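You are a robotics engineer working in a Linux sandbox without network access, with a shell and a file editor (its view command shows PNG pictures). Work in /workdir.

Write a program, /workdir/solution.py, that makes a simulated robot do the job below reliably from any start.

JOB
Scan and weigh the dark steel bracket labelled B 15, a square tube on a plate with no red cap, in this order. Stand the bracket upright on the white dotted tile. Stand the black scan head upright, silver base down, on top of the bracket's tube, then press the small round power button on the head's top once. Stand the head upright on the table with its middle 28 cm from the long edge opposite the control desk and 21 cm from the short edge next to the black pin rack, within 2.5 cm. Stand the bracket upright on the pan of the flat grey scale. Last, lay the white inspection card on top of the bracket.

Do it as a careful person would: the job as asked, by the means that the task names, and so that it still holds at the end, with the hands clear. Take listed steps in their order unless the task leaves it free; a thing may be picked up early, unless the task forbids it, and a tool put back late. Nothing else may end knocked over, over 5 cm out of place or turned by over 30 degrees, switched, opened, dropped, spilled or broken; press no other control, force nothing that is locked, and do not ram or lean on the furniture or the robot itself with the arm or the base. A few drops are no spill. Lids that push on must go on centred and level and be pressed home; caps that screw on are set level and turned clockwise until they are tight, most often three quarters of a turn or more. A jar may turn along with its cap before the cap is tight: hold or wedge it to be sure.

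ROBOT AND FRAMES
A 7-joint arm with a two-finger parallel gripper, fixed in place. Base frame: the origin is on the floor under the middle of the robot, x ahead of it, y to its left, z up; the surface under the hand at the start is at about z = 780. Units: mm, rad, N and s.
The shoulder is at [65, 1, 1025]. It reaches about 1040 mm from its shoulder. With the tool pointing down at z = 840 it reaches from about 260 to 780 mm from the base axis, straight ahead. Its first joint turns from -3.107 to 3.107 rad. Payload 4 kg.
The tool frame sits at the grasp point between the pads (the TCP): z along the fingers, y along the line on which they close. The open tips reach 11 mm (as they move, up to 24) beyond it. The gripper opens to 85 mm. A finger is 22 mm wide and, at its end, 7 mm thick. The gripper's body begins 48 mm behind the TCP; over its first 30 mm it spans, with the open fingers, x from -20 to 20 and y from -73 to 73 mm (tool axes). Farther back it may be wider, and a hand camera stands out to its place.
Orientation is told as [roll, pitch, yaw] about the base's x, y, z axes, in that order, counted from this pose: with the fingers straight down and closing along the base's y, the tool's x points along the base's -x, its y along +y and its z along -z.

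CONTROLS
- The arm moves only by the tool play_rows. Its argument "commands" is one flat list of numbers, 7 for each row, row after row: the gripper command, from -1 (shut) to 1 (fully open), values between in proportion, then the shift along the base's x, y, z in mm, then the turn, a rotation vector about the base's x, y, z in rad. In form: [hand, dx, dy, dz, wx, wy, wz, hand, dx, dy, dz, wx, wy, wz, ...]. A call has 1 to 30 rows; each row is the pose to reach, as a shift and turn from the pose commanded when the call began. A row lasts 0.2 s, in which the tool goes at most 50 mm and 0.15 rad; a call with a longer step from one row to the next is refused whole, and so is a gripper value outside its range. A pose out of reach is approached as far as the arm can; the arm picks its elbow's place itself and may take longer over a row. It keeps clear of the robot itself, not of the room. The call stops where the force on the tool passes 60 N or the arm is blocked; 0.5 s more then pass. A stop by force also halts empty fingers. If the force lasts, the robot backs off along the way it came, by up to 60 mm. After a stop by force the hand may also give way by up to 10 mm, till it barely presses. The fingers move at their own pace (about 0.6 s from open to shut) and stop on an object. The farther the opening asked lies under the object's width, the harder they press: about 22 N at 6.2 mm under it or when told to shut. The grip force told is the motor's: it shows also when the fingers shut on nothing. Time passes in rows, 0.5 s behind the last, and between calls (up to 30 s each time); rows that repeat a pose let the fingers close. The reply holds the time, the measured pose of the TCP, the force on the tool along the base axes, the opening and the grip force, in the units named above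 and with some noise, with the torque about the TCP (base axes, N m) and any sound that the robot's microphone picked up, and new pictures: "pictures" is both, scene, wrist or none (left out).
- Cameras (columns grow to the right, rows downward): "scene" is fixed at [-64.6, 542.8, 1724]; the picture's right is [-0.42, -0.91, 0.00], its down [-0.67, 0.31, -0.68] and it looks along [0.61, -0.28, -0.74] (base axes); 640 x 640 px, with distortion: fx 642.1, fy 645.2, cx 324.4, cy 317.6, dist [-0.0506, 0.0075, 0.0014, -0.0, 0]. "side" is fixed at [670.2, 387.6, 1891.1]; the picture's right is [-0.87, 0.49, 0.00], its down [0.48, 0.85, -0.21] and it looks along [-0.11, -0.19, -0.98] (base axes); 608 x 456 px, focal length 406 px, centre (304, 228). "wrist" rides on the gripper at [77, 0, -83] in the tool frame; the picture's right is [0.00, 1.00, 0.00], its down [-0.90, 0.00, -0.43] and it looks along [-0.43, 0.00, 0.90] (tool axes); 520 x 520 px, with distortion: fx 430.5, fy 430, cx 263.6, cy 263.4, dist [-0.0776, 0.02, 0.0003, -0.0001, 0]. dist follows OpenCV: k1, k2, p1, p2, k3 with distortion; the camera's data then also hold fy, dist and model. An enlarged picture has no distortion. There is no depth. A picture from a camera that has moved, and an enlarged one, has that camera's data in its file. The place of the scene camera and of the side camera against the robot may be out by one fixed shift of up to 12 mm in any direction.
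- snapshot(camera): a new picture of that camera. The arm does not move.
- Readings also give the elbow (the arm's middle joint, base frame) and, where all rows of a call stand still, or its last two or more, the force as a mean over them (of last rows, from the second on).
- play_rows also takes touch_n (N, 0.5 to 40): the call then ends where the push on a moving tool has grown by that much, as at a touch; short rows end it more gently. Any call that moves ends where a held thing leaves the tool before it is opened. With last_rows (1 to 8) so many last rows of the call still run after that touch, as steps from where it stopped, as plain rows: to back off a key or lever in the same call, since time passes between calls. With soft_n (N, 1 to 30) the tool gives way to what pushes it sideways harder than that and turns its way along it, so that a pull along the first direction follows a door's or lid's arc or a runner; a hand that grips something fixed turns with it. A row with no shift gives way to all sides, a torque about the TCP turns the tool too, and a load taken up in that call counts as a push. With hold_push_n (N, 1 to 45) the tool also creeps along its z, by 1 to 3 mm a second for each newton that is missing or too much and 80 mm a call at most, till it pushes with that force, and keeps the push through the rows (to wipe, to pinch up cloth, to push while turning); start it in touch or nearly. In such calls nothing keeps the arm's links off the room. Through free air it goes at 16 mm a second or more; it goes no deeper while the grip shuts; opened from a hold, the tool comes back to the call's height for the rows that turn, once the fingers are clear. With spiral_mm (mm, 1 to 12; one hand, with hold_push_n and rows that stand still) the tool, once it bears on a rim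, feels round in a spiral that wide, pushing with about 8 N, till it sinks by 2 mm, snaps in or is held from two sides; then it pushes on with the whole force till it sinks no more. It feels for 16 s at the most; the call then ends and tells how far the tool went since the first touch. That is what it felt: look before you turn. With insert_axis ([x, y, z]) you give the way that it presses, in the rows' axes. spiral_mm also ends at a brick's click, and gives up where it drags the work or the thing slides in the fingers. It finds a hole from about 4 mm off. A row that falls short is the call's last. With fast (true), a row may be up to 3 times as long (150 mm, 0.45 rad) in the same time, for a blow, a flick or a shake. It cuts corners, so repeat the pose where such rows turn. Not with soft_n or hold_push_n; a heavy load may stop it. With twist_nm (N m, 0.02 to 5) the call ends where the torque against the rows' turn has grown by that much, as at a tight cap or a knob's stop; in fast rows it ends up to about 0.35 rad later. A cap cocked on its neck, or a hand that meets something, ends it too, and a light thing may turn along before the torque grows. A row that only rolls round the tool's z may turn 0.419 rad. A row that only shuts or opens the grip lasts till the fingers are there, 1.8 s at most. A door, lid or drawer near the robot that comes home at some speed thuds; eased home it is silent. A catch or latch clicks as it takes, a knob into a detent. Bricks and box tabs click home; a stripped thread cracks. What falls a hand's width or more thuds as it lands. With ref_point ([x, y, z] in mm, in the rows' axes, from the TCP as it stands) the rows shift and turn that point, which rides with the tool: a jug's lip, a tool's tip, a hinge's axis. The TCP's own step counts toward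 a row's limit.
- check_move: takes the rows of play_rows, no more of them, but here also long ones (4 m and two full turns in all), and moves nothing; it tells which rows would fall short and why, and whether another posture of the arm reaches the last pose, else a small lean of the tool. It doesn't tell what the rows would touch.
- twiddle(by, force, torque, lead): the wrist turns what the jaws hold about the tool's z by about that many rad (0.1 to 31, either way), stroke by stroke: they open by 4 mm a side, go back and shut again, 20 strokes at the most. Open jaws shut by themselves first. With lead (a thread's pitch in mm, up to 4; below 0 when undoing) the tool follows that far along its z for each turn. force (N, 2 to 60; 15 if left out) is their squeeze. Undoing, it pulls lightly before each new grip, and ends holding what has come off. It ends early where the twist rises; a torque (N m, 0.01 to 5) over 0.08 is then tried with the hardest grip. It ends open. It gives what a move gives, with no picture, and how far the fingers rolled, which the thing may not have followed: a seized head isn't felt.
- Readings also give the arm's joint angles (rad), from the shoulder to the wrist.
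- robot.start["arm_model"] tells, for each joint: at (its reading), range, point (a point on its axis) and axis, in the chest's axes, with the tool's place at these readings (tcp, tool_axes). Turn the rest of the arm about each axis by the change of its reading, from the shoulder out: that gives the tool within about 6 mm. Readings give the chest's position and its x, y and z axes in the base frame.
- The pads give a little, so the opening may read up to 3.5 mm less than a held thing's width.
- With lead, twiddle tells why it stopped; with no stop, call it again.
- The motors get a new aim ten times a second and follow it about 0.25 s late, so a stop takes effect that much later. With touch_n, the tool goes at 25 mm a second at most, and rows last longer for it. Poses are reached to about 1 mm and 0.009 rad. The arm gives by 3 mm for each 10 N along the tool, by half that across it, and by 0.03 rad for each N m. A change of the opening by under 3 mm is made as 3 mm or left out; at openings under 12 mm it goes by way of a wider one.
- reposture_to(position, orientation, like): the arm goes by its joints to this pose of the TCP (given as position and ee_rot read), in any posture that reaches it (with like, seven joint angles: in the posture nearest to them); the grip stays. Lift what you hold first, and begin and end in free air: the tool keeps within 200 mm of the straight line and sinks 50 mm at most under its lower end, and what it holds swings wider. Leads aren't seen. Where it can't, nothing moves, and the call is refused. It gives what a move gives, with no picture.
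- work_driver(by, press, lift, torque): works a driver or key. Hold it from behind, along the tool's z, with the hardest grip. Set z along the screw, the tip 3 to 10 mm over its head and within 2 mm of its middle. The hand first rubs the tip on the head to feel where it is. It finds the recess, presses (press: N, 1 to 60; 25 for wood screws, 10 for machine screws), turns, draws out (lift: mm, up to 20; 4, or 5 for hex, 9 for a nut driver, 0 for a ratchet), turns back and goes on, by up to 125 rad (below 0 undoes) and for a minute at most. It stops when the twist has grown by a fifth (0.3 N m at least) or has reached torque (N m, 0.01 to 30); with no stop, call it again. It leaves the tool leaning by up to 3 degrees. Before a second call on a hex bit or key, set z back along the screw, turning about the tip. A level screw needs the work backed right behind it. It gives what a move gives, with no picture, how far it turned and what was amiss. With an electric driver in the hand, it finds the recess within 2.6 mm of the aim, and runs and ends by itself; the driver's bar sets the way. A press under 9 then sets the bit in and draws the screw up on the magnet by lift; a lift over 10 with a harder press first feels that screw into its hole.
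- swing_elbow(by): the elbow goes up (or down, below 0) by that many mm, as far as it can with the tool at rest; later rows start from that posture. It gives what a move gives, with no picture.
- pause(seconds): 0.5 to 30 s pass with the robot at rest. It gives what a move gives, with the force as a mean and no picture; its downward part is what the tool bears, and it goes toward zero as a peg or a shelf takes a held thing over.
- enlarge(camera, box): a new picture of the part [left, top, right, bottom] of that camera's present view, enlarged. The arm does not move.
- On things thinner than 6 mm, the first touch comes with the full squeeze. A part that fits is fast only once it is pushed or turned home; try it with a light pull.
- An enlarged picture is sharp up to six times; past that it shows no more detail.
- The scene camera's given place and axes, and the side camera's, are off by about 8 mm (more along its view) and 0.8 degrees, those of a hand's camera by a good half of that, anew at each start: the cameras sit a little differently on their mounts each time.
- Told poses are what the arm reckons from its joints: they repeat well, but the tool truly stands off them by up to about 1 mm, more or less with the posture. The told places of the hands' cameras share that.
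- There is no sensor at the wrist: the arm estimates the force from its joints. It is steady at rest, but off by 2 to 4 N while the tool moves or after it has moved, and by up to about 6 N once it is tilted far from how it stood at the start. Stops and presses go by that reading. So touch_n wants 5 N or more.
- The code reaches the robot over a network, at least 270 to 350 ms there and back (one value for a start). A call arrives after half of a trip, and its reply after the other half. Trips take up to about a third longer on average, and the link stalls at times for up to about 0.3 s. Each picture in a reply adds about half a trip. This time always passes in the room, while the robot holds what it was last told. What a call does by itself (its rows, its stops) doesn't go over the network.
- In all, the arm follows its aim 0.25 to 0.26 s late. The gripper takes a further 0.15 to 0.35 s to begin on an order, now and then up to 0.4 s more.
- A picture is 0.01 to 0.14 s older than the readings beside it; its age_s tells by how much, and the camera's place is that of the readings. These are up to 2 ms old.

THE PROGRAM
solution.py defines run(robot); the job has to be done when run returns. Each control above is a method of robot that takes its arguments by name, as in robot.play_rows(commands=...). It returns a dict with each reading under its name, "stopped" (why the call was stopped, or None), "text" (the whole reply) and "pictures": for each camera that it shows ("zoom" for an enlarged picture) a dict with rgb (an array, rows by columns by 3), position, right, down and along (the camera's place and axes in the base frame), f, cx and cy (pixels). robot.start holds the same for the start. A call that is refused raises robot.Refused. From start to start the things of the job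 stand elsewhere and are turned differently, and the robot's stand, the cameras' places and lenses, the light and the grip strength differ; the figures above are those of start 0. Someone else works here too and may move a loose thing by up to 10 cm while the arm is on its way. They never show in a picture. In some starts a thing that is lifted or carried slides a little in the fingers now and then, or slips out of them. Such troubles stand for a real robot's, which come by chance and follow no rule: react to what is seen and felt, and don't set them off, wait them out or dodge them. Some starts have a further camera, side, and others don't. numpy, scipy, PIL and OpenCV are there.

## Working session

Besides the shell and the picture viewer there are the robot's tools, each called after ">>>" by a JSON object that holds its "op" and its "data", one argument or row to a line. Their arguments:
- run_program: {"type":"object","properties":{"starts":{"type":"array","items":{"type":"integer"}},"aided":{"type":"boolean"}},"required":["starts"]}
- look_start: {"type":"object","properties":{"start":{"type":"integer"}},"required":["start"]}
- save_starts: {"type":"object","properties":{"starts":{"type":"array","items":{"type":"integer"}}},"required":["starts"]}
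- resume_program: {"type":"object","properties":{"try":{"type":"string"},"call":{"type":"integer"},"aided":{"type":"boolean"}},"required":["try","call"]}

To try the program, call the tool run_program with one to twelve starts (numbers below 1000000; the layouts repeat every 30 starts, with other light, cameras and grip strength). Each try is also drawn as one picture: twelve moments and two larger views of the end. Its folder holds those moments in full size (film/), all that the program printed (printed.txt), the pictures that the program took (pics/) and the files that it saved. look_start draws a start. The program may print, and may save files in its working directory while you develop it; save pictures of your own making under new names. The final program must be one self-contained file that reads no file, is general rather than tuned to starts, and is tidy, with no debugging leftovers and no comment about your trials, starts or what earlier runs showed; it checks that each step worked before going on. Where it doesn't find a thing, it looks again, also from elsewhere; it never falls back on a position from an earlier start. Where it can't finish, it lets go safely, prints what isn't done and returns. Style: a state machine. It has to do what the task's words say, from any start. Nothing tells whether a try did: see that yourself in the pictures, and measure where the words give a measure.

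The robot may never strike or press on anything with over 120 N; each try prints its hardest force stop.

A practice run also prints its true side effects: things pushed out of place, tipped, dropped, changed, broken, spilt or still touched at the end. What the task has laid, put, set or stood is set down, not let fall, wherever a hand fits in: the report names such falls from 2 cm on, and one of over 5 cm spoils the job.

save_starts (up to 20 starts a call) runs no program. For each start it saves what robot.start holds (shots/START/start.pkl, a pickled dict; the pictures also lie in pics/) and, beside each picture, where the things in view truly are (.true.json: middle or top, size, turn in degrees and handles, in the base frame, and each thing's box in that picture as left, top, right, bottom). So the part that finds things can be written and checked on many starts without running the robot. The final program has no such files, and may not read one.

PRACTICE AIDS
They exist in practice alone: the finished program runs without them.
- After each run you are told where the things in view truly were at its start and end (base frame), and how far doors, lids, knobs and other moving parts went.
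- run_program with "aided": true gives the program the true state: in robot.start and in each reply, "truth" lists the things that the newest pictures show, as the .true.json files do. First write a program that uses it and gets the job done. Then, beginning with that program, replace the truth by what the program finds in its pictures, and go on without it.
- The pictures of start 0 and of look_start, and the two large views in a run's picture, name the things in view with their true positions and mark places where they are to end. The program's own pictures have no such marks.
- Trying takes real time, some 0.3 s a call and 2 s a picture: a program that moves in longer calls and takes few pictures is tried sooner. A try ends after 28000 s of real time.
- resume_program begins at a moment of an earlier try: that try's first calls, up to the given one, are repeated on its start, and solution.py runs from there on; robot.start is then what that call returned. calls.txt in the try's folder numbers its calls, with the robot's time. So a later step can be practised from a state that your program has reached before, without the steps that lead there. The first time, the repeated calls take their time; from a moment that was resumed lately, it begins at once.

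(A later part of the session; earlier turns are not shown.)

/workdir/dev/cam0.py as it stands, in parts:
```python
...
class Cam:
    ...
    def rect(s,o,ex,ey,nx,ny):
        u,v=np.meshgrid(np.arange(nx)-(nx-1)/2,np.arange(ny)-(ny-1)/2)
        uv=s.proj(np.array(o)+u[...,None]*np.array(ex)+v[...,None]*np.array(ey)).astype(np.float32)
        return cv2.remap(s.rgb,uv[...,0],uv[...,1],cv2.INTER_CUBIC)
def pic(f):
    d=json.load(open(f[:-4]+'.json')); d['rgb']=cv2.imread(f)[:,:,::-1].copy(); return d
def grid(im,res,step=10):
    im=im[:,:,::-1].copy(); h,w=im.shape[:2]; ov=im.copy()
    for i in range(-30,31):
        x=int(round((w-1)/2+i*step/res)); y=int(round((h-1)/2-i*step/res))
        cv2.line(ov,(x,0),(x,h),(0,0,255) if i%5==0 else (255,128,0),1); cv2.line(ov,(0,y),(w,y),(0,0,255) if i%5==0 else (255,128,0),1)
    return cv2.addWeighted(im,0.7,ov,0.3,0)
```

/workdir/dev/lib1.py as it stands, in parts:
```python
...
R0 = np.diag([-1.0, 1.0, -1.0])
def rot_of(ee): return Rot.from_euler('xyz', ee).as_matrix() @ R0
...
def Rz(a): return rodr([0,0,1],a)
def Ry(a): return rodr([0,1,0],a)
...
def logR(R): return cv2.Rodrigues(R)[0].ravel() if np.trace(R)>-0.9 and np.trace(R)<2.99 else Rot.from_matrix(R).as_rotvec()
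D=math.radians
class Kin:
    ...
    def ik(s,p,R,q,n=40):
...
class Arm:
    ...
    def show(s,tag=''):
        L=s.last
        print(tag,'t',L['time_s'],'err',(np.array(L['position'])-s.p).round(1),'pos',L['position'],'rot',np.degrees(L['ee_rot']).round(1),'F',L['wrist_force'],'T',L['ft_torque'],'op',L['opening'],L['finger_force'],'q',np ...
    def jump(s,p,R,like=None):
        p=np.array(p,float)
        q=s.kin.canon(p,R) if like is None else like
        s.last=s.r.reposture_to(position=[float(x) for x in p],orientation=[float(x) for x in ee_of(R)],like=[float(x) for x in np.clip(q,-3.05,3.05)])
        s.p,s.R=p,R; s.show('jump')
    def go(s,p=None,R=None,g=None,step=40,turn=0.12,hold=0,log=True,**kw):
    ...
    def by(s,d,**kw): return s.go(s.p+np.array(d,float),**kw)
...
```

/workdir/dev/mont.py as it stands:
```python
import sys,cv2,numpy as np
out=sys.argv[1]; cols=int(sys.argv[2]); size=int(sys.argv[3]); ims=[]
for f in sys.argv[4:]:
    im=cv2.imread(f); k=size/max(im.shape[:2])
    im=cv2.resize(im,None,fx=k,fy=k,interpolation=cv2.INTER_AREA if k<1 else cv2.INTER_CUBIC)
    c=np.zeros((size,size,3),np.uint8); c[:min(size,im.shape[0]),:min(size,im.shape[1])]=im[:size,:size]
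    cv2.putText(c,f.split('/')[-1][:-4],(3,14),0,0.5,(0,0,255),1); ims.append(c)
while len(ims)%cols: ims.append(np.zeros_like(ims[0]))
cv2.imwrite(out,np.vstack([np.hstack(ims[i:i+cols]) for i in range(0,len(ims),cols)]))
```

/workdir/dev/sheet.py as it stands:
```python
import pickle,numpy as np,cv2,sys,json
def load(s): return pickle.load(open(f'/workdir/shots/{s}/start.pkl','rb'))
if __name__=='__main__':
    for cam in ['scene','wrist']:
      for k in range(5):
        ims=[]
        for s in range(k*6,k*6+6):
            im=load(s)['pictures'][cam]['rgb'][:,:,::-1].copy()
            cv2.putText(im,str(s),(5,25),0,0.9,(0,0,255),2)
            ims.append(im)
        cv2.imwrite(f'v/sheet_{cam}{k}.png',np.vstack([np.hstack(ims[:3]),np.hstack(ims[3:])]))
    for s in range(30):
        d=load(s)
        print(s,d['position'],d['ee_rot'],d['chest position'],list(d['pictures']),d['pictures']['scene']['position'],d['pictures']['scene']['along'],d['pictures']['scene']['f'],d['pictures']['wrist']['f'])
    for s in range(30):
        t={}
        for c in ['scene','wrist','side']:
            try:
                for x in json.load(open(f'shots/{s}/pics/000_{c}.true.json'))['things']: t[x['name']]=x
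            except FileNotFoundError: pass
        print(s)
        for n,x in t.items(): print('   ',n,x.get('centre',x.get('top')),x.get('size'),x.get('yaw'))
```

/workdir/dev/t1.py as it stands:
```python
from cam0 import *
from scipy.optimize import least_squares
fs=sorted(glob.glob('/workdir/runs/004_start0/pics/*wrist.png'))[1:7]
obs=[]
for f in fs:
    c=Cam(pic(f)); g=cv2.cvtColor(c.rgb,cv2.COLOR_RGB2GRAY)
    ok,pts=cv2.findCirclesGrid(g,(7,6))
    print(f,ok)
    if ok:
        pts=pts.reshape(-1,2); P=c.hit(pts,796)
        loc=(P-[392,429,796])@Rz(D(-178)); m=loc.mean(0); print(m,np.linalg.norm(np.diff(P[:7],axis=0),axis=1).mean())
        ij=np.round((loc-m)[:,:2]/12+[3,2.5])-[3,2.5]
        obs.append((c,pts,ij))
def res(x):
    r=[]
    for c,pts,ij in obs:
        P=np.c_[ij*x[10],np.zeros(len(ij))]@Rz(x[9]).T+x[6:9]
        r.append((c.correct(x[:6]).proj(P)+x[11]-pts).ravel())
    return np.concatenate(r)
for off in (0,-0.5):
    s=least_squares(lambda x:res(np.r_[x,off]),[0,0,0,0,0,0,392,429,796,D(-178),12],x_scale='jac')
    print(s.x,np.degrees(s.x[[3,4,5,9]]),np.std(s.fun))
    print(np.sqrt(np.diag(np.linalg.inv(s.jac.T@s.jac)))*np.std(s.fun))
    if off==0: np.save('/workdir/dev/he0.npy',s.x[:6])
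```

View /workdir/v/a.png

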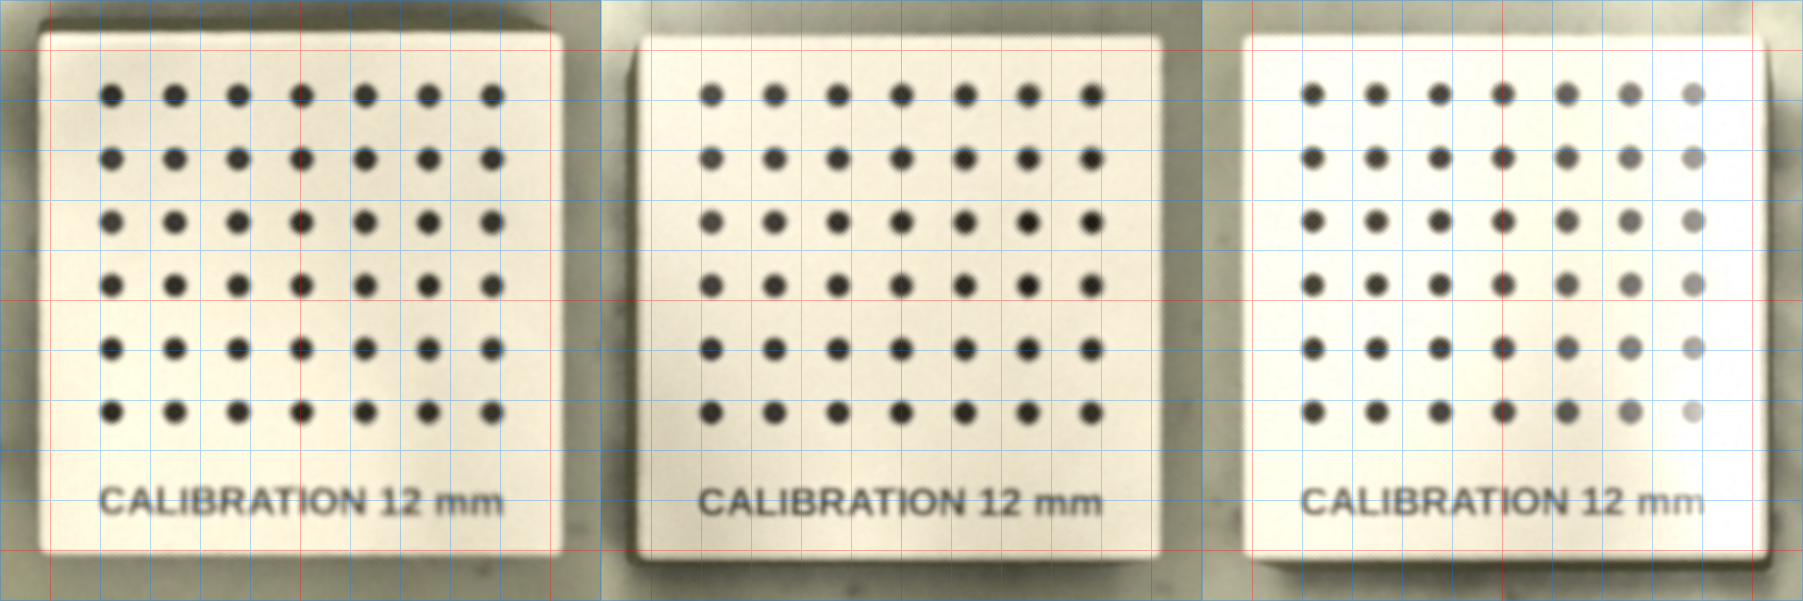

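```bash
cd /workdir/dev; cat >> t1.py <<'E'
s=least_squares(lambda x:res(np.r_[x,12,0]),[0,0,0,0,0,0,392,429,796,D(-178)],x_scale='jac')
print(s.x,np.degrees(s.x[[3,4,5,9]]),np.std(s.fun)); np.save('/workdir/dev/he0.npy',s.x[:6])
E
python3 t1.py | tail -1; cat > t3.py <<'E'
from cam0 import *
x=np.load('he0.npy'); P='/workdir/runs/004_start0/pics/'
ims=[]
H=np.array([656,34,780.]); R=Rz(D(-90)); r=0.3
for f,z in (('024_zoom',142),('027_zoom',142),('032_zoom',142),('024_zoom',176),('027_zoom',176),('039_zoom',176)):
    c=Cam(pic(P+f+'.png'),x)
    ims.append(grid(c.rect(H+[0,0,z],R[:,0]*r,-R[:,1]*r,621,401),r))
cv2.imwrite('../v/a.png',np.vstack([np.hstack(ims[:3]),np.hstack(ims[3:])]))
ims=[]
for f,y,z in (('010_wrist',-36,100),('010_wrist',-52,100),('010_wrist',0,100)):
    c=Cam(pic('/workdir/runs/003_start0/pics/'+f+'.png'),x)
    ims.append(grid(c.rect(H+R@[0,y,z],R[:,0]*r,[0,0,-r],621,721),r))
cv2.imwrite('../v/b.png',np.hstack(ims))
ims=[]
H=np.array([359,51,780.]); R=Rz(D(-12)); r=0.25
for z in (70,4):
  for f in ('015_zoom','017_zoom','020_zoom'):
    c=Cam(pic(P+f+'.png'),x)
    ims.append(grid(c.rect(H+[0,0,z],R[:,0]*r,-R[:,1]*r,521,401),r))
cv2.imwrite('../v/c.png',np.vstack([np.hstack(ims[:3]),np.hstack(ims[3:])]))
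E
python3 t3.py
```

```text
[ -0.034  -0.767   5.848  -0.      0.001  -0.014 392.191 420.106 796.688  -3.102] [  -0.012    0.056   -0.818 -177.715] 0.14735751621603932
```

View /workdir/v/a.png

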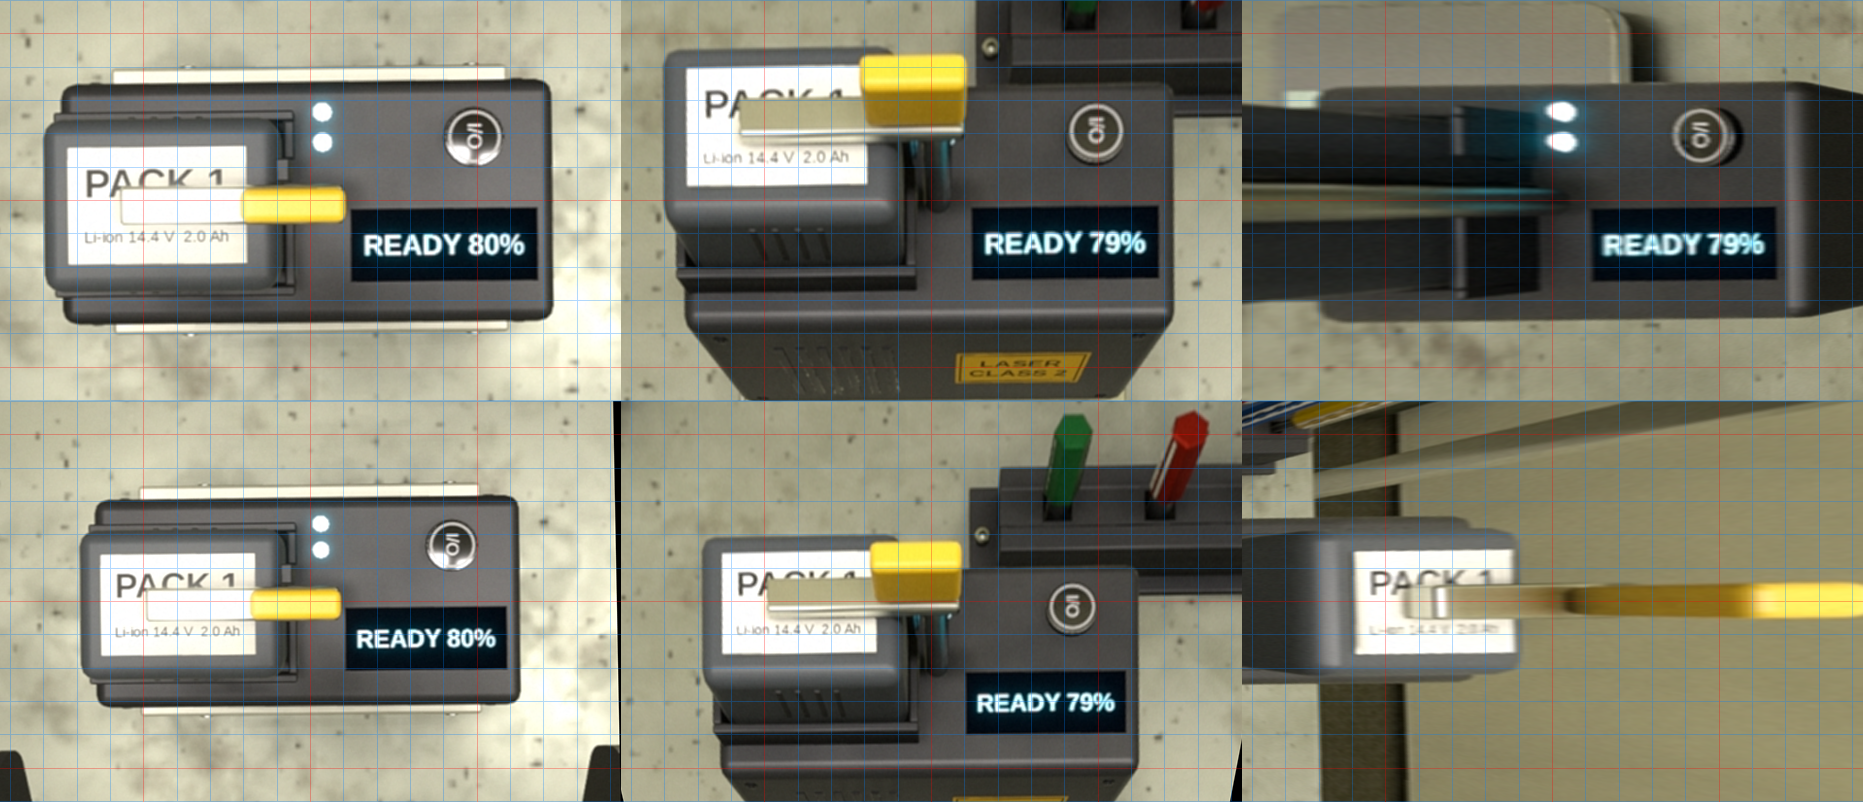

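View /workdir/v/b.png

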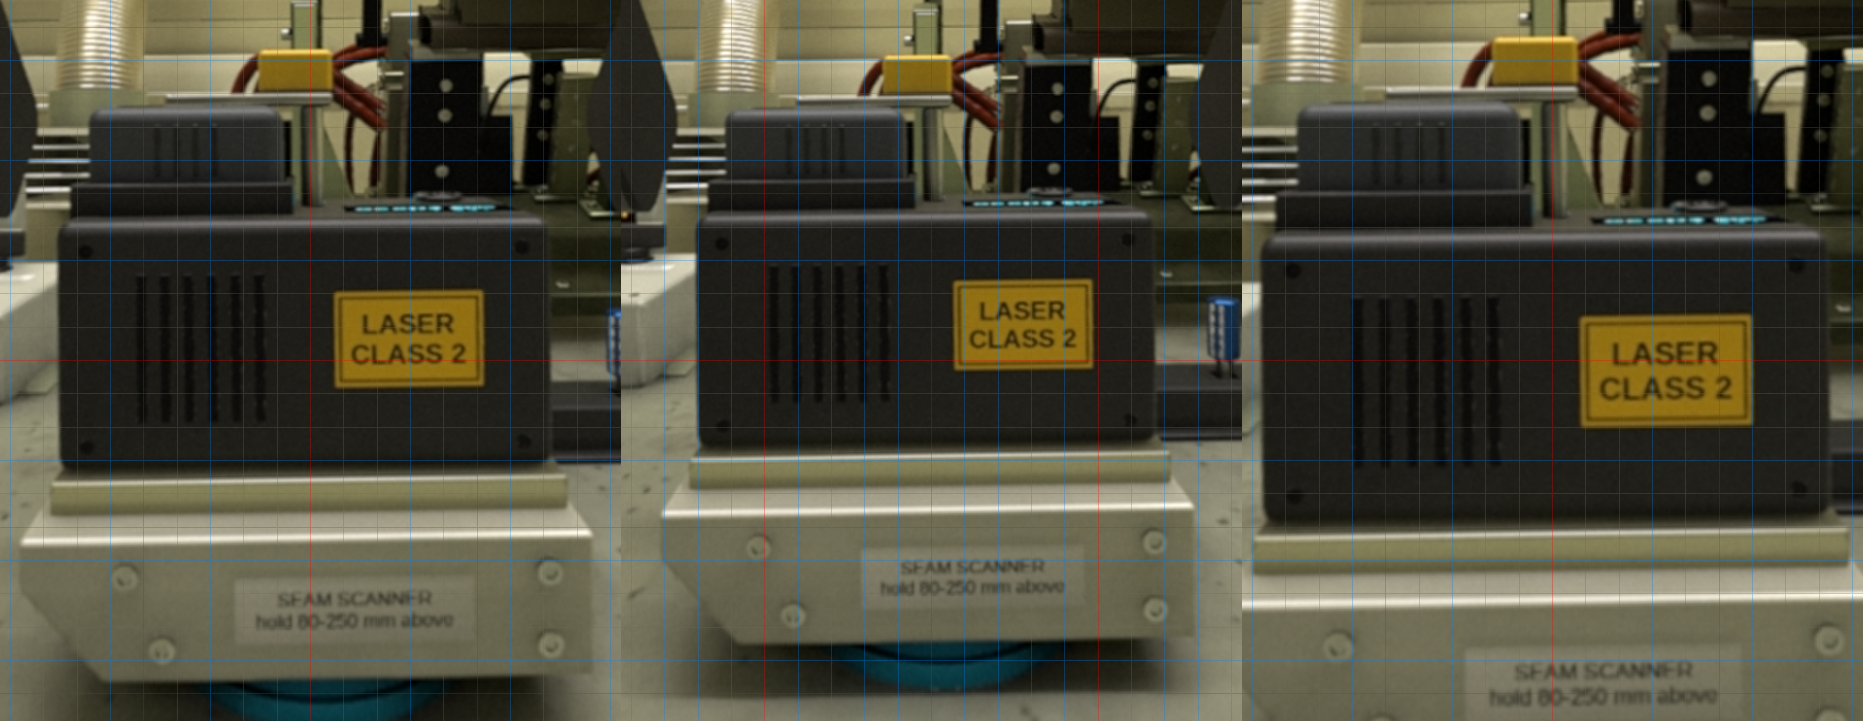

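View /workdir/v/c.png

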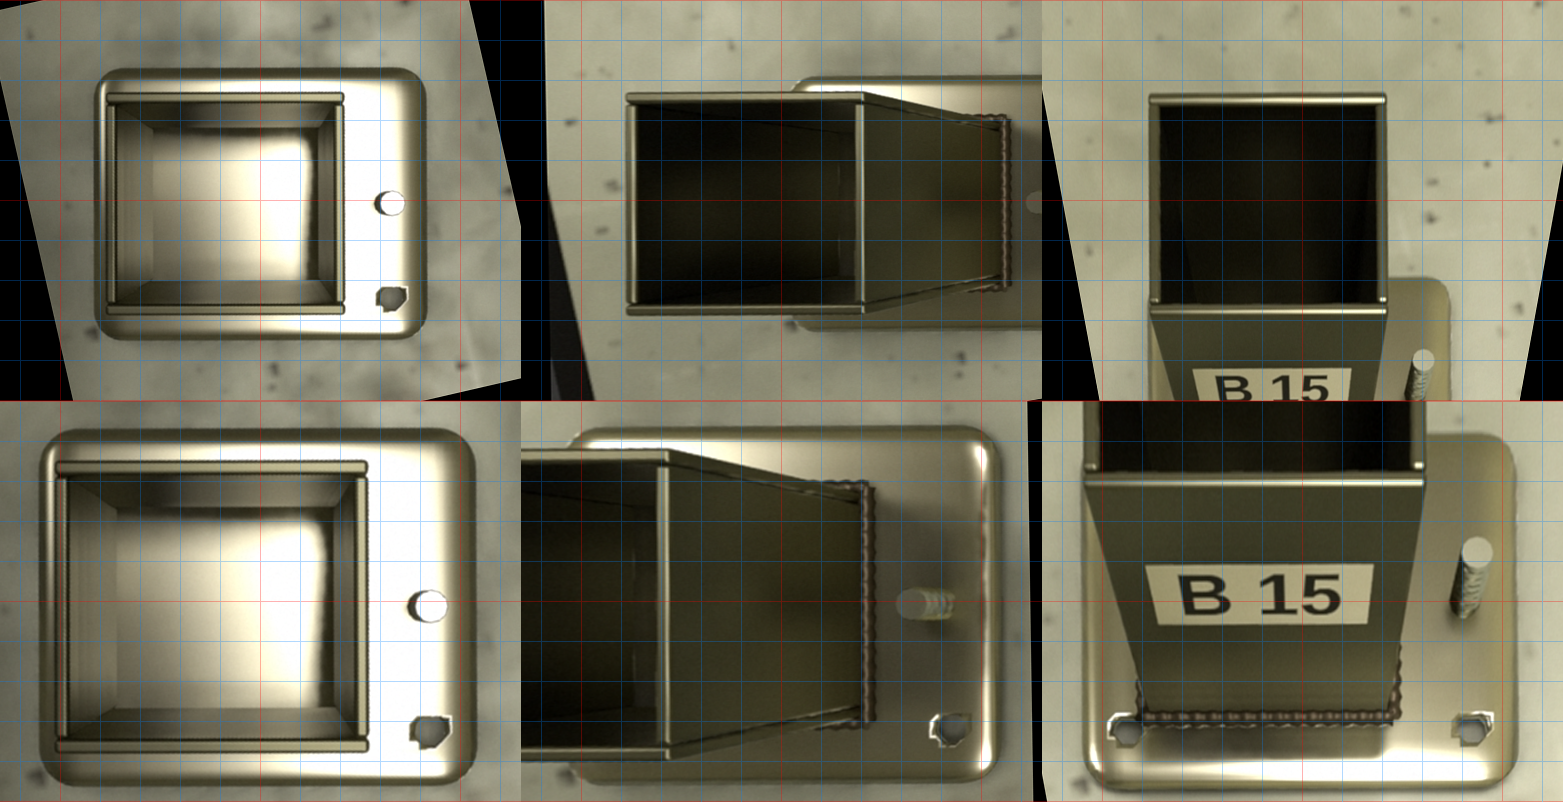

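```bash
cd /workdir; cat >> dev/lib1.py <<'E'
def tool(z,y):
    z=np.array(z,float); y=np.array(y,float); return np.c_[np.cross(y,z),y,z]
def tru(L,*names):
    for t in L.get('truth',[]):
        if any(n in t['name'] for n in names): print('      TRUE',t['name'],t.get('centre'),t.get('yaw'),t.get('tilt'),t.get('foot_top_z'),t.get('now'))
def zoom(robot,cam,P,half):
    q=(np.array(P,float)-cam['position']); z=q@cam['along']
    u=cam['cx']+cam['f']*(q@cam['right'])/z; v=cam['cy']+cam['f']*(q@cam['down'])/z; h=cam['f']*half/z
    H,W=cam['rgb'].shape[:2]
    return robot.enlarge(camera='scene',box=[int(max(0,u-h)),int(max(0,v-h)),int(min(W,u+h)),int(min(H,v+h))])
def weigh(a,tag=''):
    a.last=a.r.pause(seconds=1.0); a.show('pause '+tag); return a.last
E
cat dev/lib1.py > solution.py; cat >> solution.py <<'E'
def run(robot):
    a=Arm(robot); sc=robot.start['pictures']['scene']
    T={t['name']:t for t in robot.start['truth']}
    H=np.array(T['black scan head']['centre']); H[2]=780; RH=Rz(D(-90))
    th=D(35)
    R=RH@tool([-math.sin(th),0,-math.cos(th)],[0,-1,0]); print(R)
    p=H+RH@[0,0,122]
    a.jump(p-R[:,2]*100+[0,0,50],R)
    a.go(p-R[:,2]*60,pictures='wrist')
    a.go(p,step=5,touch_n=8,pictures='wrist')
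    tru(zoom(robot,sc,p,140),'head','lever')
    weigh(a)
    a.go(g=-1,hold=3); weigh(a)
    tru(zoom(robot,sc,p,140),'head','lever')
    a.by([0,0,25],step=5,hold=2); weigh(a)
    tru(zoom(robot,sc,p,140),'head','lever')
    for i in range(3): weigh(a)
    a.by([-150,-100,0],step=25,hold=2,pictures='wrist'); weigh(a)
    tru(zoom(robot,sc,a.p,140),'head','lever')
    a.by([0,0,-32],step=4,touch_n=8); weigh(a)
    a.go(g=1,hold=3); weigh(a)
    a.go(a.p-R[:,2]*80)
    tru(zoom(robot,sc,a.p,140),'head','lever')
E
```

```text
(no output)
```

>>> {"op": "run_program", "data": {
  "starts": [0],
  "aided": true
}}

```text
start 0: the program ran to its end; ended at 50 s after 23 calls; force stops 0; side effects: none; picture: runs/005_start0/film.png
truly, at the start (base frame, mm): welded bracket middle [359.0, 51.0, 815.0], turned -12.0 degrees; calibration tile middle [392.0, 429.0, 788.0], turned -178.0 degrees; black scan head middle [656.0, 34.0, 868.0], turned -90.0 degrees; scan head power button middle [675.0, -14.0, 923.0], slid to -0.0 (shut 0.0, open 2.0); welding table top top [665.0, 390.0, 780.0], turned 180.0 degrees; parts scale pan top [700.0, 356.0, 798.0], turned 180.0 degrees; index card middle [591.0, 601.0, 781.0], turned 147.0 degrees; pack catch lever middle [656.0, 45.0, 964.0], turned to 0.0 degrees (shut 0.0, open 90.0); battery pack middle [656.0, 72.0, 939.0], turned -90.0 degrees
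truly, at the end (base frame, mm): welded bracket middle [359.0, 51.0, 815.0], turned -12.0 degrees; calibration tile middle [392.0, 429.0, 788.0], turned -178.0 degrees; black scan head middle [506.0, -66.0, 868.0], turned -90.0 degrees; scan head power button middle [525.0, -115.0, 923.0], slid to -0.0 (shut 0.0, open 2.0); welding table top top [665.0, 390.0, 780.0], turned 180.0 degrees; parts scale pan top [700.0, 356.0, 798.0], turned 180.0 degrees; index card middle [591.0, 601.0, 781.0], turned 147.0 degrees; pack catch lever middle [506.0, -55.0, 964.0], turned to 0.0 degrees (shut 0.0, open 90.0); battery pack middle [506.0, -28.0, 939.0], turned -90.0 degrees; medium go gauge pin middle [805.0, -137.0, 817.0], turned -140.0 degrees; large no-go gauge pin middle [805.0, -84.0, 817.0], turned -160.0 degrees; small go gauge pin middle [805.0, -190.0, 817.0], turned -120.0 degrees; large go gauge pin middle [805.0, -30.0, 817.0], turned 180.0 degrees
truly, parts that move: scan head power button slides from 0 (shut) to 2 (open) mm: -0 at the start, -0 to -0 on the way, -0 at the end; pack catch lever turns from 0 (shut) to 90 (open) degrees: 0 at the start, 0 to 0 on the way, 0 at the end; near clamp arm turns from 0 (shut) to 55 (open) degrees: -0.3 at the start, -0.3 to -0.3 on the way, -0.3 at the end; emergency stop button slides from 0 (shut) to 8 (open) mm: 0 at the start, 0 to 0 on the way, 0 at the end; far clamp lever turns from 0 (shut) to 90 (open) degrees: 0 at the start, 0 to 0 on the way, 0 at the end
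rot [  0.4 -34.8  89.8] F [0.5, 0.3, -19.6] T [-0.23, 0.03, 0.27] op 74.0 21.7 q [-0.24  0.87 -0.01  1.08 -0.59  1.4  -1.17] stop None
 t 37.3 err [ 0.4 -0.1  0.1] pos [506.4, -66.1, 927.1] rot [  0.1 -34.8  89.9] F [0.9, 0.3, -17.2] T [-0.45, 0.0, 0.27] op 74.0 21.4 q [-0.49  0.64  0.02  1.55 -0.55  1.32 -0.83] stop None
   TEXT ['mean force: [0.28, 0.63, -18.56]'] ['mean force', "joints allow a turn about the tool's z of"]
pause  t 39.2 err [0.3 0.  0. ] pos [506.3, -66.0, 927.0] rot [  0.2 -34.8  89.9] F [0.7, 0.3, -16.8] T [-0.46, -0.01, 0.25] op 74.0 21.8 q [-0.49  0.64  0.02  1.55 -0.55  1.32 -0.83] stop None
      TRUE black scan head [506.0, -65.0, 892.0] -90.0 0 [803.0, 980.0] None
      TRUE scan head power button [526.0, -114.0, 946.0] None None None -0.0
      TRUE pack catch lever [507.0, -54.0, 988.0] None None None 0.0
 t 42.1 err [ 0.  -0.6  8.8] pos [506.0, -66.6, 903.8] rot [  0.1 -34.9  89.9] F [0.7, 0.8, -13.6] T [-0.22, -0.2, 0.1] op 74.0 21.7 q [-0.49  0.67  0.01  1.57 -0.56  1.27 -0.79] stop stopped in row 8: the force on the tool changed by as much as was asked; the commanded pose now lies on the row's line, as far along as the tool got
   TEXT ["stopped in row 8: the force on the tool changed by as much as was asked; the commanded pose now lies on the row's line, as far along as the tool got"] ["joints allow a turn about the tool's z of", 'stopped in row 8']
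pause  t 43.9 err [-0.1  0.   0. ] pos [505.9, -66.6, 903.8] rot [  0.1 -34.9  89.9] F [0.3, 0.6, -13.9] T [-0.18, -0.15, 0.07] op 74.0 21.4 q [-0.49  0.67  0.01  1.57 -0.56  1.27 -0.79] stop None
 t 46.6 err [-0.1  0.2 -1.4] pos [505.9, -66.4, 902.4] rot [  0.1 -34.9  89.9] F [1.5, 0.8, 2.1] T [-0.26, 0.09, 0.26] op 85.3 0.0 q [-0.49  0.68  0.01  1.57 -0.56  1.27 -0.79] stop None
   TEXT ['mean force: [0.01, 0.09, -0.99]'] ['mean force', "joints allow a turn about the tool's z of"]
pause  t 48.4 err [-0.1  0.1 -1.3] pos [505.9, -66.5, 902.5] rot [  0.1 -34.9  89.9] F [1.6, 0.9, 2.2] T [-0.29, 0.11, 0.27] op 85.3 0.0 q [-0.49  0.68  0.01  1.57 -0.56  1.27 -0.79] stop None
 t 49.9 err [ 0.   0.3 -0.4] pos [506.0, -112.2, 968.9] rot [  0.  -34.9  90. ] F [-0.6, 0.6, -1.5] T [-0.07, -0.2, 0.13] op 85.3 0.0 q [-0.55  0.64  0.04  1.4  -0.52  1.49 -0.84] stop None
      TRUE black scan head [506.0, -66.0, 868.0] -90.0 0 [780.0, 957.0] None
      TRUE scan head power button [525.0, -115.0, 923.0] None None None -0.0
      TRUE pack catch lever [506.0, -55.0, 964.0] None None None 0.0
```

```bash
cd /workdir; grep -v "power button\|catch lever" runs/005_start0/printed.txt | cut -c1-200 | head -32;  python3 dev/mont.py v/a.png 4 450 $(ls runs/005_start0/pics/*.png | tail -n +4)
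```

```text
[[ 0.    -1.    -0.   ]
 [-0.819 -0.     0.574]
 [-0.574  0.    -0.819]]
jump t 12.0 err [ 0.1 -0.2 -0. ] pos [656.1, -23.6, 1033.9] rot [  0.2 -35.   89.8] F [-0.9, 1.6, -1.3] T [-0.27, -0.21, 0.23] op 85.3 0.0 q [-0.33  0.85  0.    0.78 -0.58  1.71 -1.27] stop None
 t 13.3 err [-0.6 -0.1  0.2] pos [655.4, -0.5, 951.3] rot [  0.1 -35.1  90. ] F [0.3, -1.4, -1.6] T [0.13, -0.11, 0.35] op 85.3 0.0 q [-0.3   0.87 -0.    1.   -0.58  1.49 -1.17] stop None
 t 16.7 err [-0.1  0.4  0.2] pos [655.9, 34.4, 902.2] rot [  0.1 -35.   89.9] F [-0.6, -1.6, -0.3] T [0.09, -0.15, 0.1] op 85.3 0.0 q [-0.24  0.9  -0.01  1.11 -0.6   1.34 -1.13] stop None
      TRUE black scan head [656.0, 34.0, 868.0] -90.0 0 [780.0, 957.0] None
      TRUE far clamp lever [1010.0, 283.0, 858.0] None None None 0.0
pause  t 19.0 err [-0.1  0.   0.4] pos [655.9, 34.0, 902.4] rot [  0.1 -35.   89.9] F [-0.3, -1.4, -0.3] T [0.06, -0.12, 0.12] op 85.3 0.0 q [-0.24  0.9  -0.01  1.11 -0.6   1.34 -1.13] stop None
 t 21.0 err [-0.3 -0.6  1.6] pos [655.7, 33.4, 903.6] rot [  0.  -34.9  90. ] F [-0.1, -0.7, 2.7] T [0.06, -0.29, 0.43] op 74.0 22.0 q [-0.24  0.89 -0.01  1.11 -0.6   1.35 -1.14] stop None
   TEXT ['mean force: [-0.8, -1.1, 2.28]'] ['mean force', "joints allow a turn about the tool's z of"]
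pause  t 22.8 err [-0.3 -0.8  1.6] pos [655.7, 33.2, 903.6] rot [  0.  -34.9  90. ] F [0.4, -1.3, 5.2] T [-0.19, 0.34, 0.43] op 74.0 22.1 q [-0.24  0.89 -0.01  1.11 -0.6   1.35 -1.13] stop None
      TRUE black scan head [656.0, 34.0, 868.0] -90.0 0 [780.0, 957.0] None
      TRUE far clamp lever [1010.0, 283.0, 858.0] None None None 0.0
 t 26.2 err [ 0.2 -0.2  0.4] pos [656.2, 33.8, 927.4] rot [  0.4 -34.8  89.8] F [0.5, 0.2, -19.6] T [-0.23, 0.01, 0.27] op 74.0 21.7 q [-0.24  0.87 -0.01  1.08 -0.59  1.4  -1.17] stop None
   TEXT ['mean force: [0.49, 0.44, -18.77]'] ['mean force', "joints allow a turn about the tool's z of"]
pause  t 28.0 err [ 0.  -0.1  0.3] pos [656.0, 33.9, 927.3] rot [  0.4 -34.8  89.8] F [0.3, 0.3, -19.7] T [-0.23, 0.02, 0.25] op 74.0 21.5 q [-0.24  0.87 -0.01  1.08 -0.59  1.4  -1.17] stop None
      TRUE black scan head [656.0, 35.0, 892.0] -90.0 0 [803.0, 981.0] None
pause  t 30.2 err [ 0.  -0.1  0.3] pos [656.0, 33.9, 927.3] rot [  0.4 -34.8  89.8] F [0.3, 0.2, -19.6] T [-0.23, 0.01, 0.25] op 74.0 21.3 q [-0.24  0.87 -0.01  1.08 -0.59  1.4  -1.17] stop None
pause  t 32.0 err [ 0.  -0.1  0.3] pos [656.0, 33.9, 927.3] rot [  0.4 -34.8  89.8] F [0.4, 0.3, -19.5] T [-0.24, 0.03, 0.27] op 74.0 21.9 q [-0.24  0.87 -0.01  1.08 -0.59  1.4  -1.17] stop None
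pause  t 33.8 err [ 0.  -0.1  0.3] pos [656.0, 33.9, 927.3] rot [  0.4 -34.8  89.8] F [0.5, 0.3, -19.6] T [-0.23, 0.03, 0.27] op 74.0 21.7 q [-0.24  0.87 -0.01  1.08 -0.59  1.4  -1.17] stop None
 t 37.3 err [ 0.4 -0.1  0.1] pos [506.4, -66.1, 927.1] rot [  0.1 -34.8  89.9] F [0.9, 0.3, -17.2] T [-0.45, 0.0, 0.27] op 74.0 21.4 q [-0.49  0.64  0.02  1.55 -0.55  1.32 -0.83] stop None
   TEXT ['mean force: [0.28, 0.63, -18.56]'] ['mean force', "joints allow a turn about the tool's z of"]
pause  t 39.2 err [0.3 0.  0. ] pos [506.3, -66.0, 927.0] rot [  0.2 -34.8  89.9] F [0.7, 0.3, -16.8] T [-0.46, -0.01, 0.25] op 74.0 21.8 q [-0.49  0.64  0.02  1.55 -0.55  1.32 -0.83] stop None
      TRUE black scan head [506.0, -65.0, 892.0] -90.0 0 [803.0, 980.0] None
 t 42.1 err [ 0.  -0.6  8.8] pos [506.0, -66.6, 903.8] rot [  0.1 -34.9  89.9] F [0.7, 0.8, -13.6] T [-0.22, -0.2, 0.1] op 74.0 21.7 q [-0.49  0.67  0.01  1.57 -0.56  1.27 -0.79] stop stopped in row 8
   TEXT ["stopped in row 8: the force on the tool changed by as much as was asked; the commanded pose now lies on the row's line, as far along as the tool got"] ["joints allow a turn about the tool's 
pause  t 43.9 err [-0.1  0.   0. ] pos [505.9, -66.6, 903.8] rot [  0.1 -34.9  89.9] F [0.3, 0.6, -13.9] T [-0.18, -0.15, 0.07] op 74.0 21.4 q [-0.49  0.67  0.01  1.57 -0.56  1.27 -0.79] stop None
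 t 46.6 err [-0.1  0.2 -1.4] pos [505.9, -66.4, 902.4] rot [  0.1 -34.9  89.9] F [1.5, 0.8, 2.1] T [-0.26, 0.09, 0.26] op 85.3 0.0 q [-0.49  0.68  0.01  1.57 -0.56  1.27 -0.79] stop None
   TEXT ['mean force: [0.01, 0.09, -0.99]'] ['mean force', "joints allow a turn about the tool's z of"]
pause  t 48.4 err [-0.1  0.1 -1.3] pos [505.9, -66.5, 902.5] rot [  0.1 -34.9  89.9] F [1.6, 0.9, 2.2] T [-0.29, 0.11, 0.27] op 85.3 0.0 q [-0.49  0.68  0.01  1.57 -0.56  1.27 -0.79] stop None
 t 49.9 err [ 0.   0.3 -0.4] pos [506.0, -112.2, 968.9] rot [  0.  -34.9  90. ] F [-0.6, 0.6, -1.5] T [-0.07, -0.2, 0.13] op 85.3 0.0 q [-0.55  0.64  0.04  1.4  -0.52  1.49 -0.84] stop None
```

View /workdir/v/a.png

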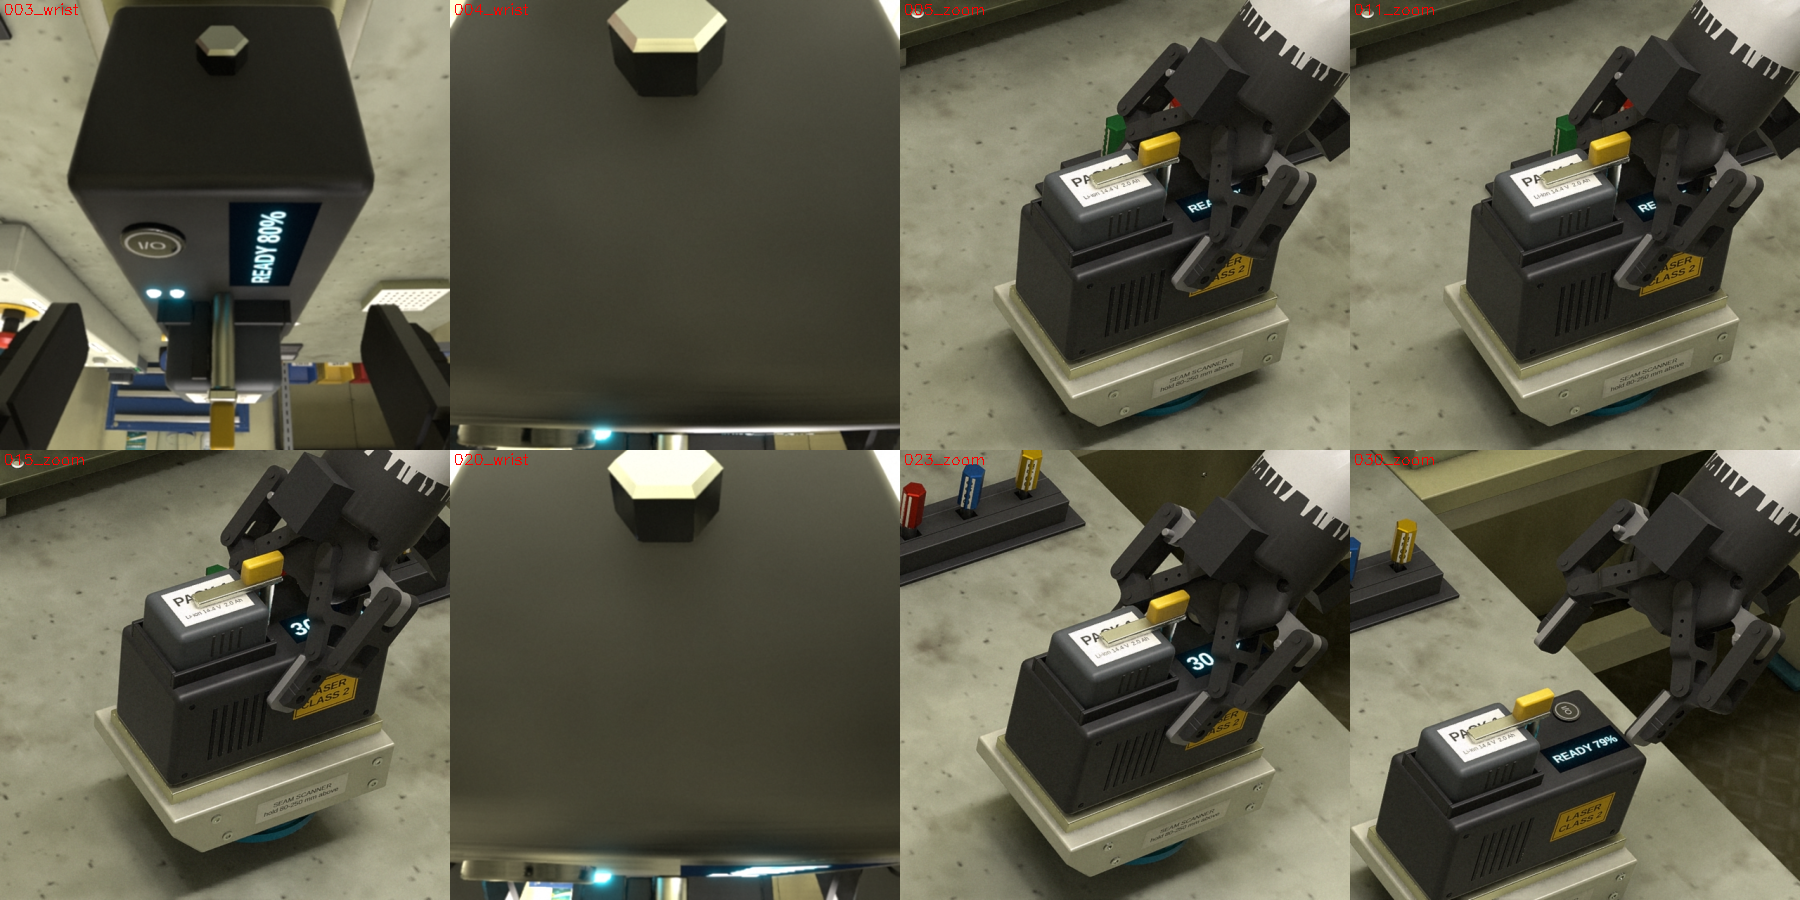

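```bash
cd /workdir/dev; cat > t4.py <<'E'
from cam0 import *
from sheet import load
import re,ast
k=Kin(load(0))
rows=[]
for l in open('../runs/004_start0/printed.txt'):
    m=re.search(r'pos (\[.*?\]) rot \[(.*?)\].* q \[(.*?)\]',l)
    if m: rows.append((l.startswith('jump'),np.array(ast.literal_eval(m[1])),rot_of(np.radians([float(x) for x in m[2].split()])),np.array([float(x) for x in m[3].split()])))
for (j0,p0,Ra,q0),(j,p1,Rb,q1) in zip(rows,rows[1:]):
    if j: continue
    q=q0; w=logR(Rb@Ra.T)
    for t in np.linspace(0,1,30): q,ok=k.ik(p0+(p1-p0)*t,Rot.from_rotvec(w*t).as_matrix()@Ra,q)
    print(ok,q1,q-q1)
# top-down maps
ims=[]
for s,z in ((1,740),(6,740),(15,740),(25,740),(14,740)):
    c=Cam(load(s)['pictures']['scene']); ims.append(grid(c.rect([0,100,z],[0,-2,0],[-2,0,0],381,381),2,50))
for s,z in ((0,740),(4,740),(5,740),(9,740),(10,740)):
    c=Cam(load(s)['pictures']['side']); ims.append(grid(c.rect([0,100,z],[0,-2,0],[-2,0,0],381,381),2,50))
cv2.imwrite('../v/a.png',np.vstack([np.hstack(ims[:5]),np.hstack(ims[5:])]))
E
python3 t4.py
```

```text
True [ 0.93  0.61  0.14  1.36 -0.08  1.19 -1.84] [ 0.004  0.     0.005 -0.005 -0.005 -0.003  0.004]
True [ 0.76  0.74 -0.27  1.14  0.19  1.29 -0.33] [ 0.001  0.002 -0.011 -0.003  0.007  0.002 -0.002]
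True [ 0.83  0.36 -0.22  1.91  0.44  0.51 -0.67] [ 0.041 -0.007  0.052 -0.001 -0.041 -0.008  0.036]
True [ 0.61  0.77 -0.73  1.25  0.5   1.3   0.94] [-0.004  0.001 -0.008 -0.     0.01   0.007 -0.003]
True [ 0.12  0.85 -0.96  1.37  0.25  1.13  1.31] [ 0.002 -0.001 -0.006  0.001  0.01   0.002 -0.001]
True [ 0.81  1.13 -0.3   0.39  0.21  1.88 -0.24] [ 0.001  0.005 -0.013  0.001  0.011  0.005 -0.006]
True [ 0.39 -0.25  0.02  2.49  0.33  0.51 -0.62] [-0.028  0.005 -0.015 -0.002 -0.017 -0.006  0.021]
True [ 0.3   0.34  0.3   1.8  -0.14  1.19 -0.15] [-0.011 -0.001 -0.009  0.001  0.001 -0.003  0.   ]
True [ 0.2   0.09  0.59  2.18 -0.38  0.96 -1.16] [ 0.019  0.005  0.022  0.    -0.007  0.007  0.002]
True [ 0.4   0.19  0.34  1.48 -0.06  1.48 -0.06] [-0.038 -0.    -0.042 -0.003  0.006  0.004 -0.005]
True [ 0.31  0.31  0.33  1.51 -0.12  0.9   0.04] [ 0.018  0.004  0.02  -0.002 -0.008  0.002  0.002]
True [ 1.38  0.77  2.02  2.36 -1.74  0.97  1.52] [-0.614 -0.78  -1.393 -0.017  4.226 -0.781 -4.088]
True [ 1.08  0.7   1.84  1.5  -0.68  1.79  0.66] [-0.005 -0.01  -0.009  0.002 -0.002 -0.003 -0.007]
True [ 0.69  0.71  1.66  1.34 -0.73  1.81 -0.77] [-0.069  0.222  0.329 -0.001 -0.236  0.232  0.202]
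True [-0.13  1.04  1.08  0.68 -1.3   2.04 -0.98] [ 0.002 -0.     0.007  0.002 -0.008  0.002  0.001]
True [ 0.85  0.58  1.71  1.51 -0.59  1.7  -0.77] [-0.008  0.032  0.034 -0.003 -0.029  0.022  0.033]
True [ 1.    0.31  1.2   1.5  -0.29  1.53  0.56] [-0.002  0.001  0.005 -0.002  0.002  0.    -0.005]
True [ 1.04  0.36  0.86  1.34 -0.27  1.56  1.36] [-0.003  0.001 -0.009  0.003  0.004 -0.003 -0.003]
True [ 0.62  1.1   0.83  0.35 -0.21  1.94  1.36] [ 0.009  0.006  0.022  0.004 -0.021  0.     0.008]
True [ 1.04  0.36  0.85  1.35 -0.26  1.55  1.36] [-0.013 -0.009 -0.022  0.001  0.004 -0.003 -0.01 ]
True [ 1.73  0.32  0.7   1.53 -0.21  1.37  0.56] [ 0.002 -0.004 -0.004 -0.001  0.003  0.001 -0.006]
```

View /workdir/v/a.png

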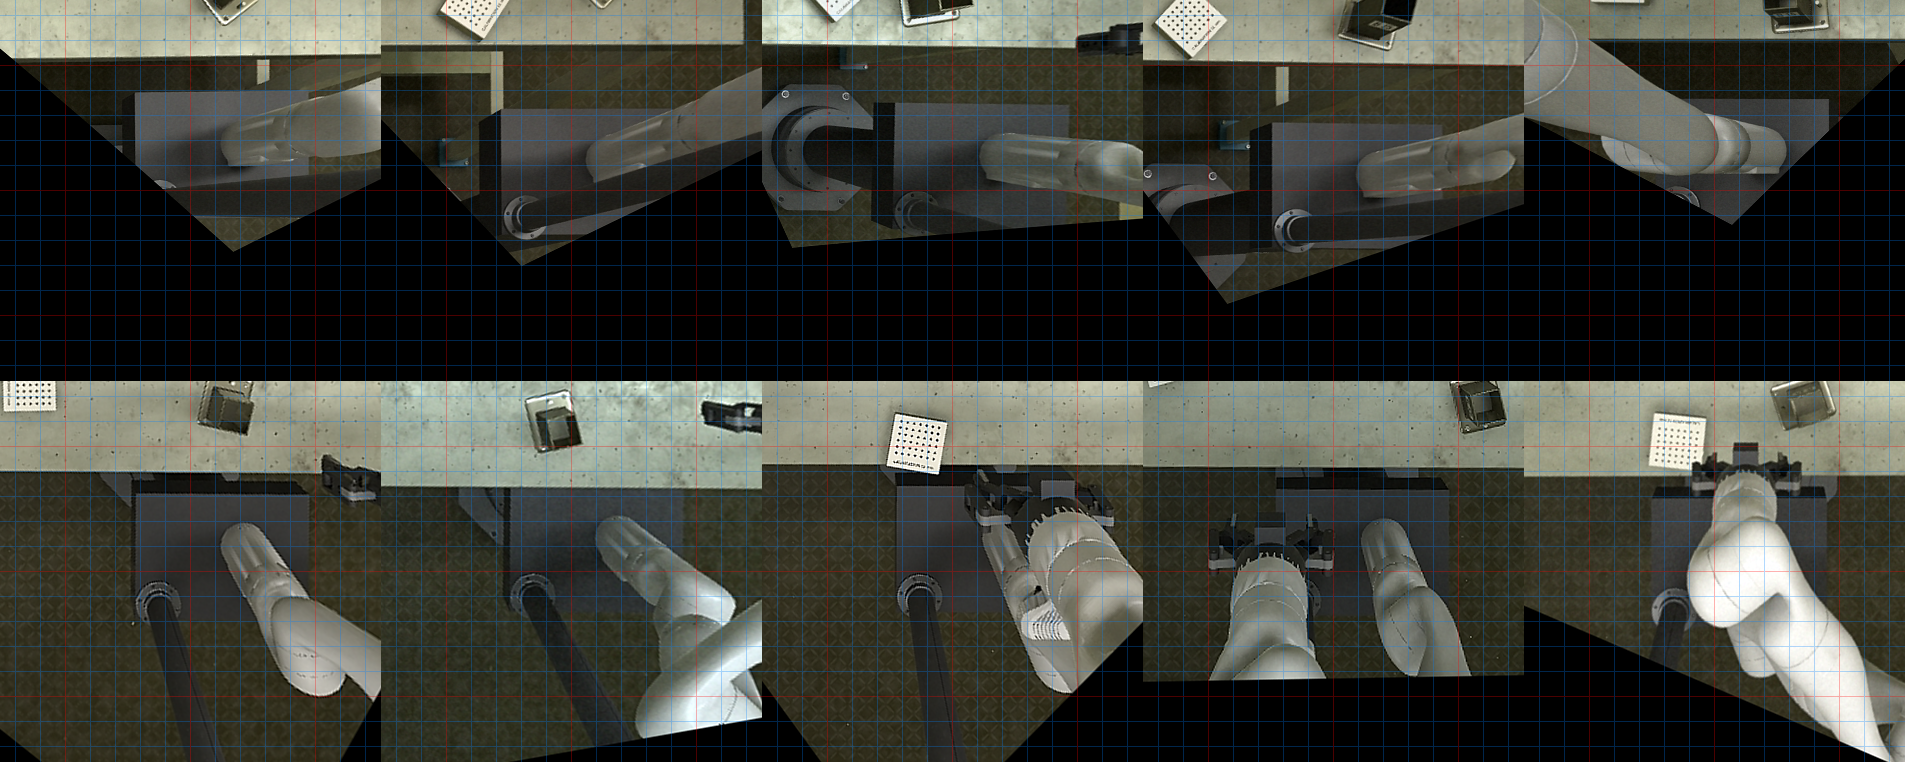

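```bash
cd /workdir; cat dev/lib1.py > solution.py; cat >> solution.py <<'E'
def run(robot):
    a=Arm(robot); sc=robot.start['pictures']['scene']
    T={t['name']:t for t in robot.start['truth']}
    C=np.array(T['index card']['centre']); cy=D(T['index card']['yaw'])
    az=math.atan2(C[1],C[0]-60)
    def press_pose(xy,yaw,lean,tip=20):
        R=Rz(yaw+math.pi)@Ry(lean)@R0
        low=R@np.array([-11 if lean>0 else 0,0,tip])
        return np.array([xy[0],xy[1],781.5])-low,R
    p,R=press_pose(C,az,D(22)); print(p,R)
    a.jump(p+[-50,-50,150],R)
    a.go(p+[0,0,20],g=0.1,hold=2,pictures='wrist'); weigh(a)
    a.by([0,0,-30],step=3,touch_n=6); weigh(a)
    tru(zoom(robot,sc,a.p,120),'card')
    dz=a.p[2]-p[2]; print('dz',dz)
    dyaw=D(40)+math.pi-cy; dyaw=(dyaw+math.pi/2)%math.pi-math.pi/2
    p,R=press_pose([480,630],az,D(22))
    a.go(p+[0,0,dz-1],R,step=15); weigh(a)
    tru(zoom(robot,sc,a.p,120),'card')
    p,R=press_pose([340,660],az+dyaw,D(10))
    a.go(p+[0,0,dz-1],R,step=15,hold_push_n=8); weigh(a)
    tru(zoom(robot,sc,a.p,120),'card')
    a.by([0,0,40],pictures='both'); weigh(a)
E
```

```text
(no output)
```

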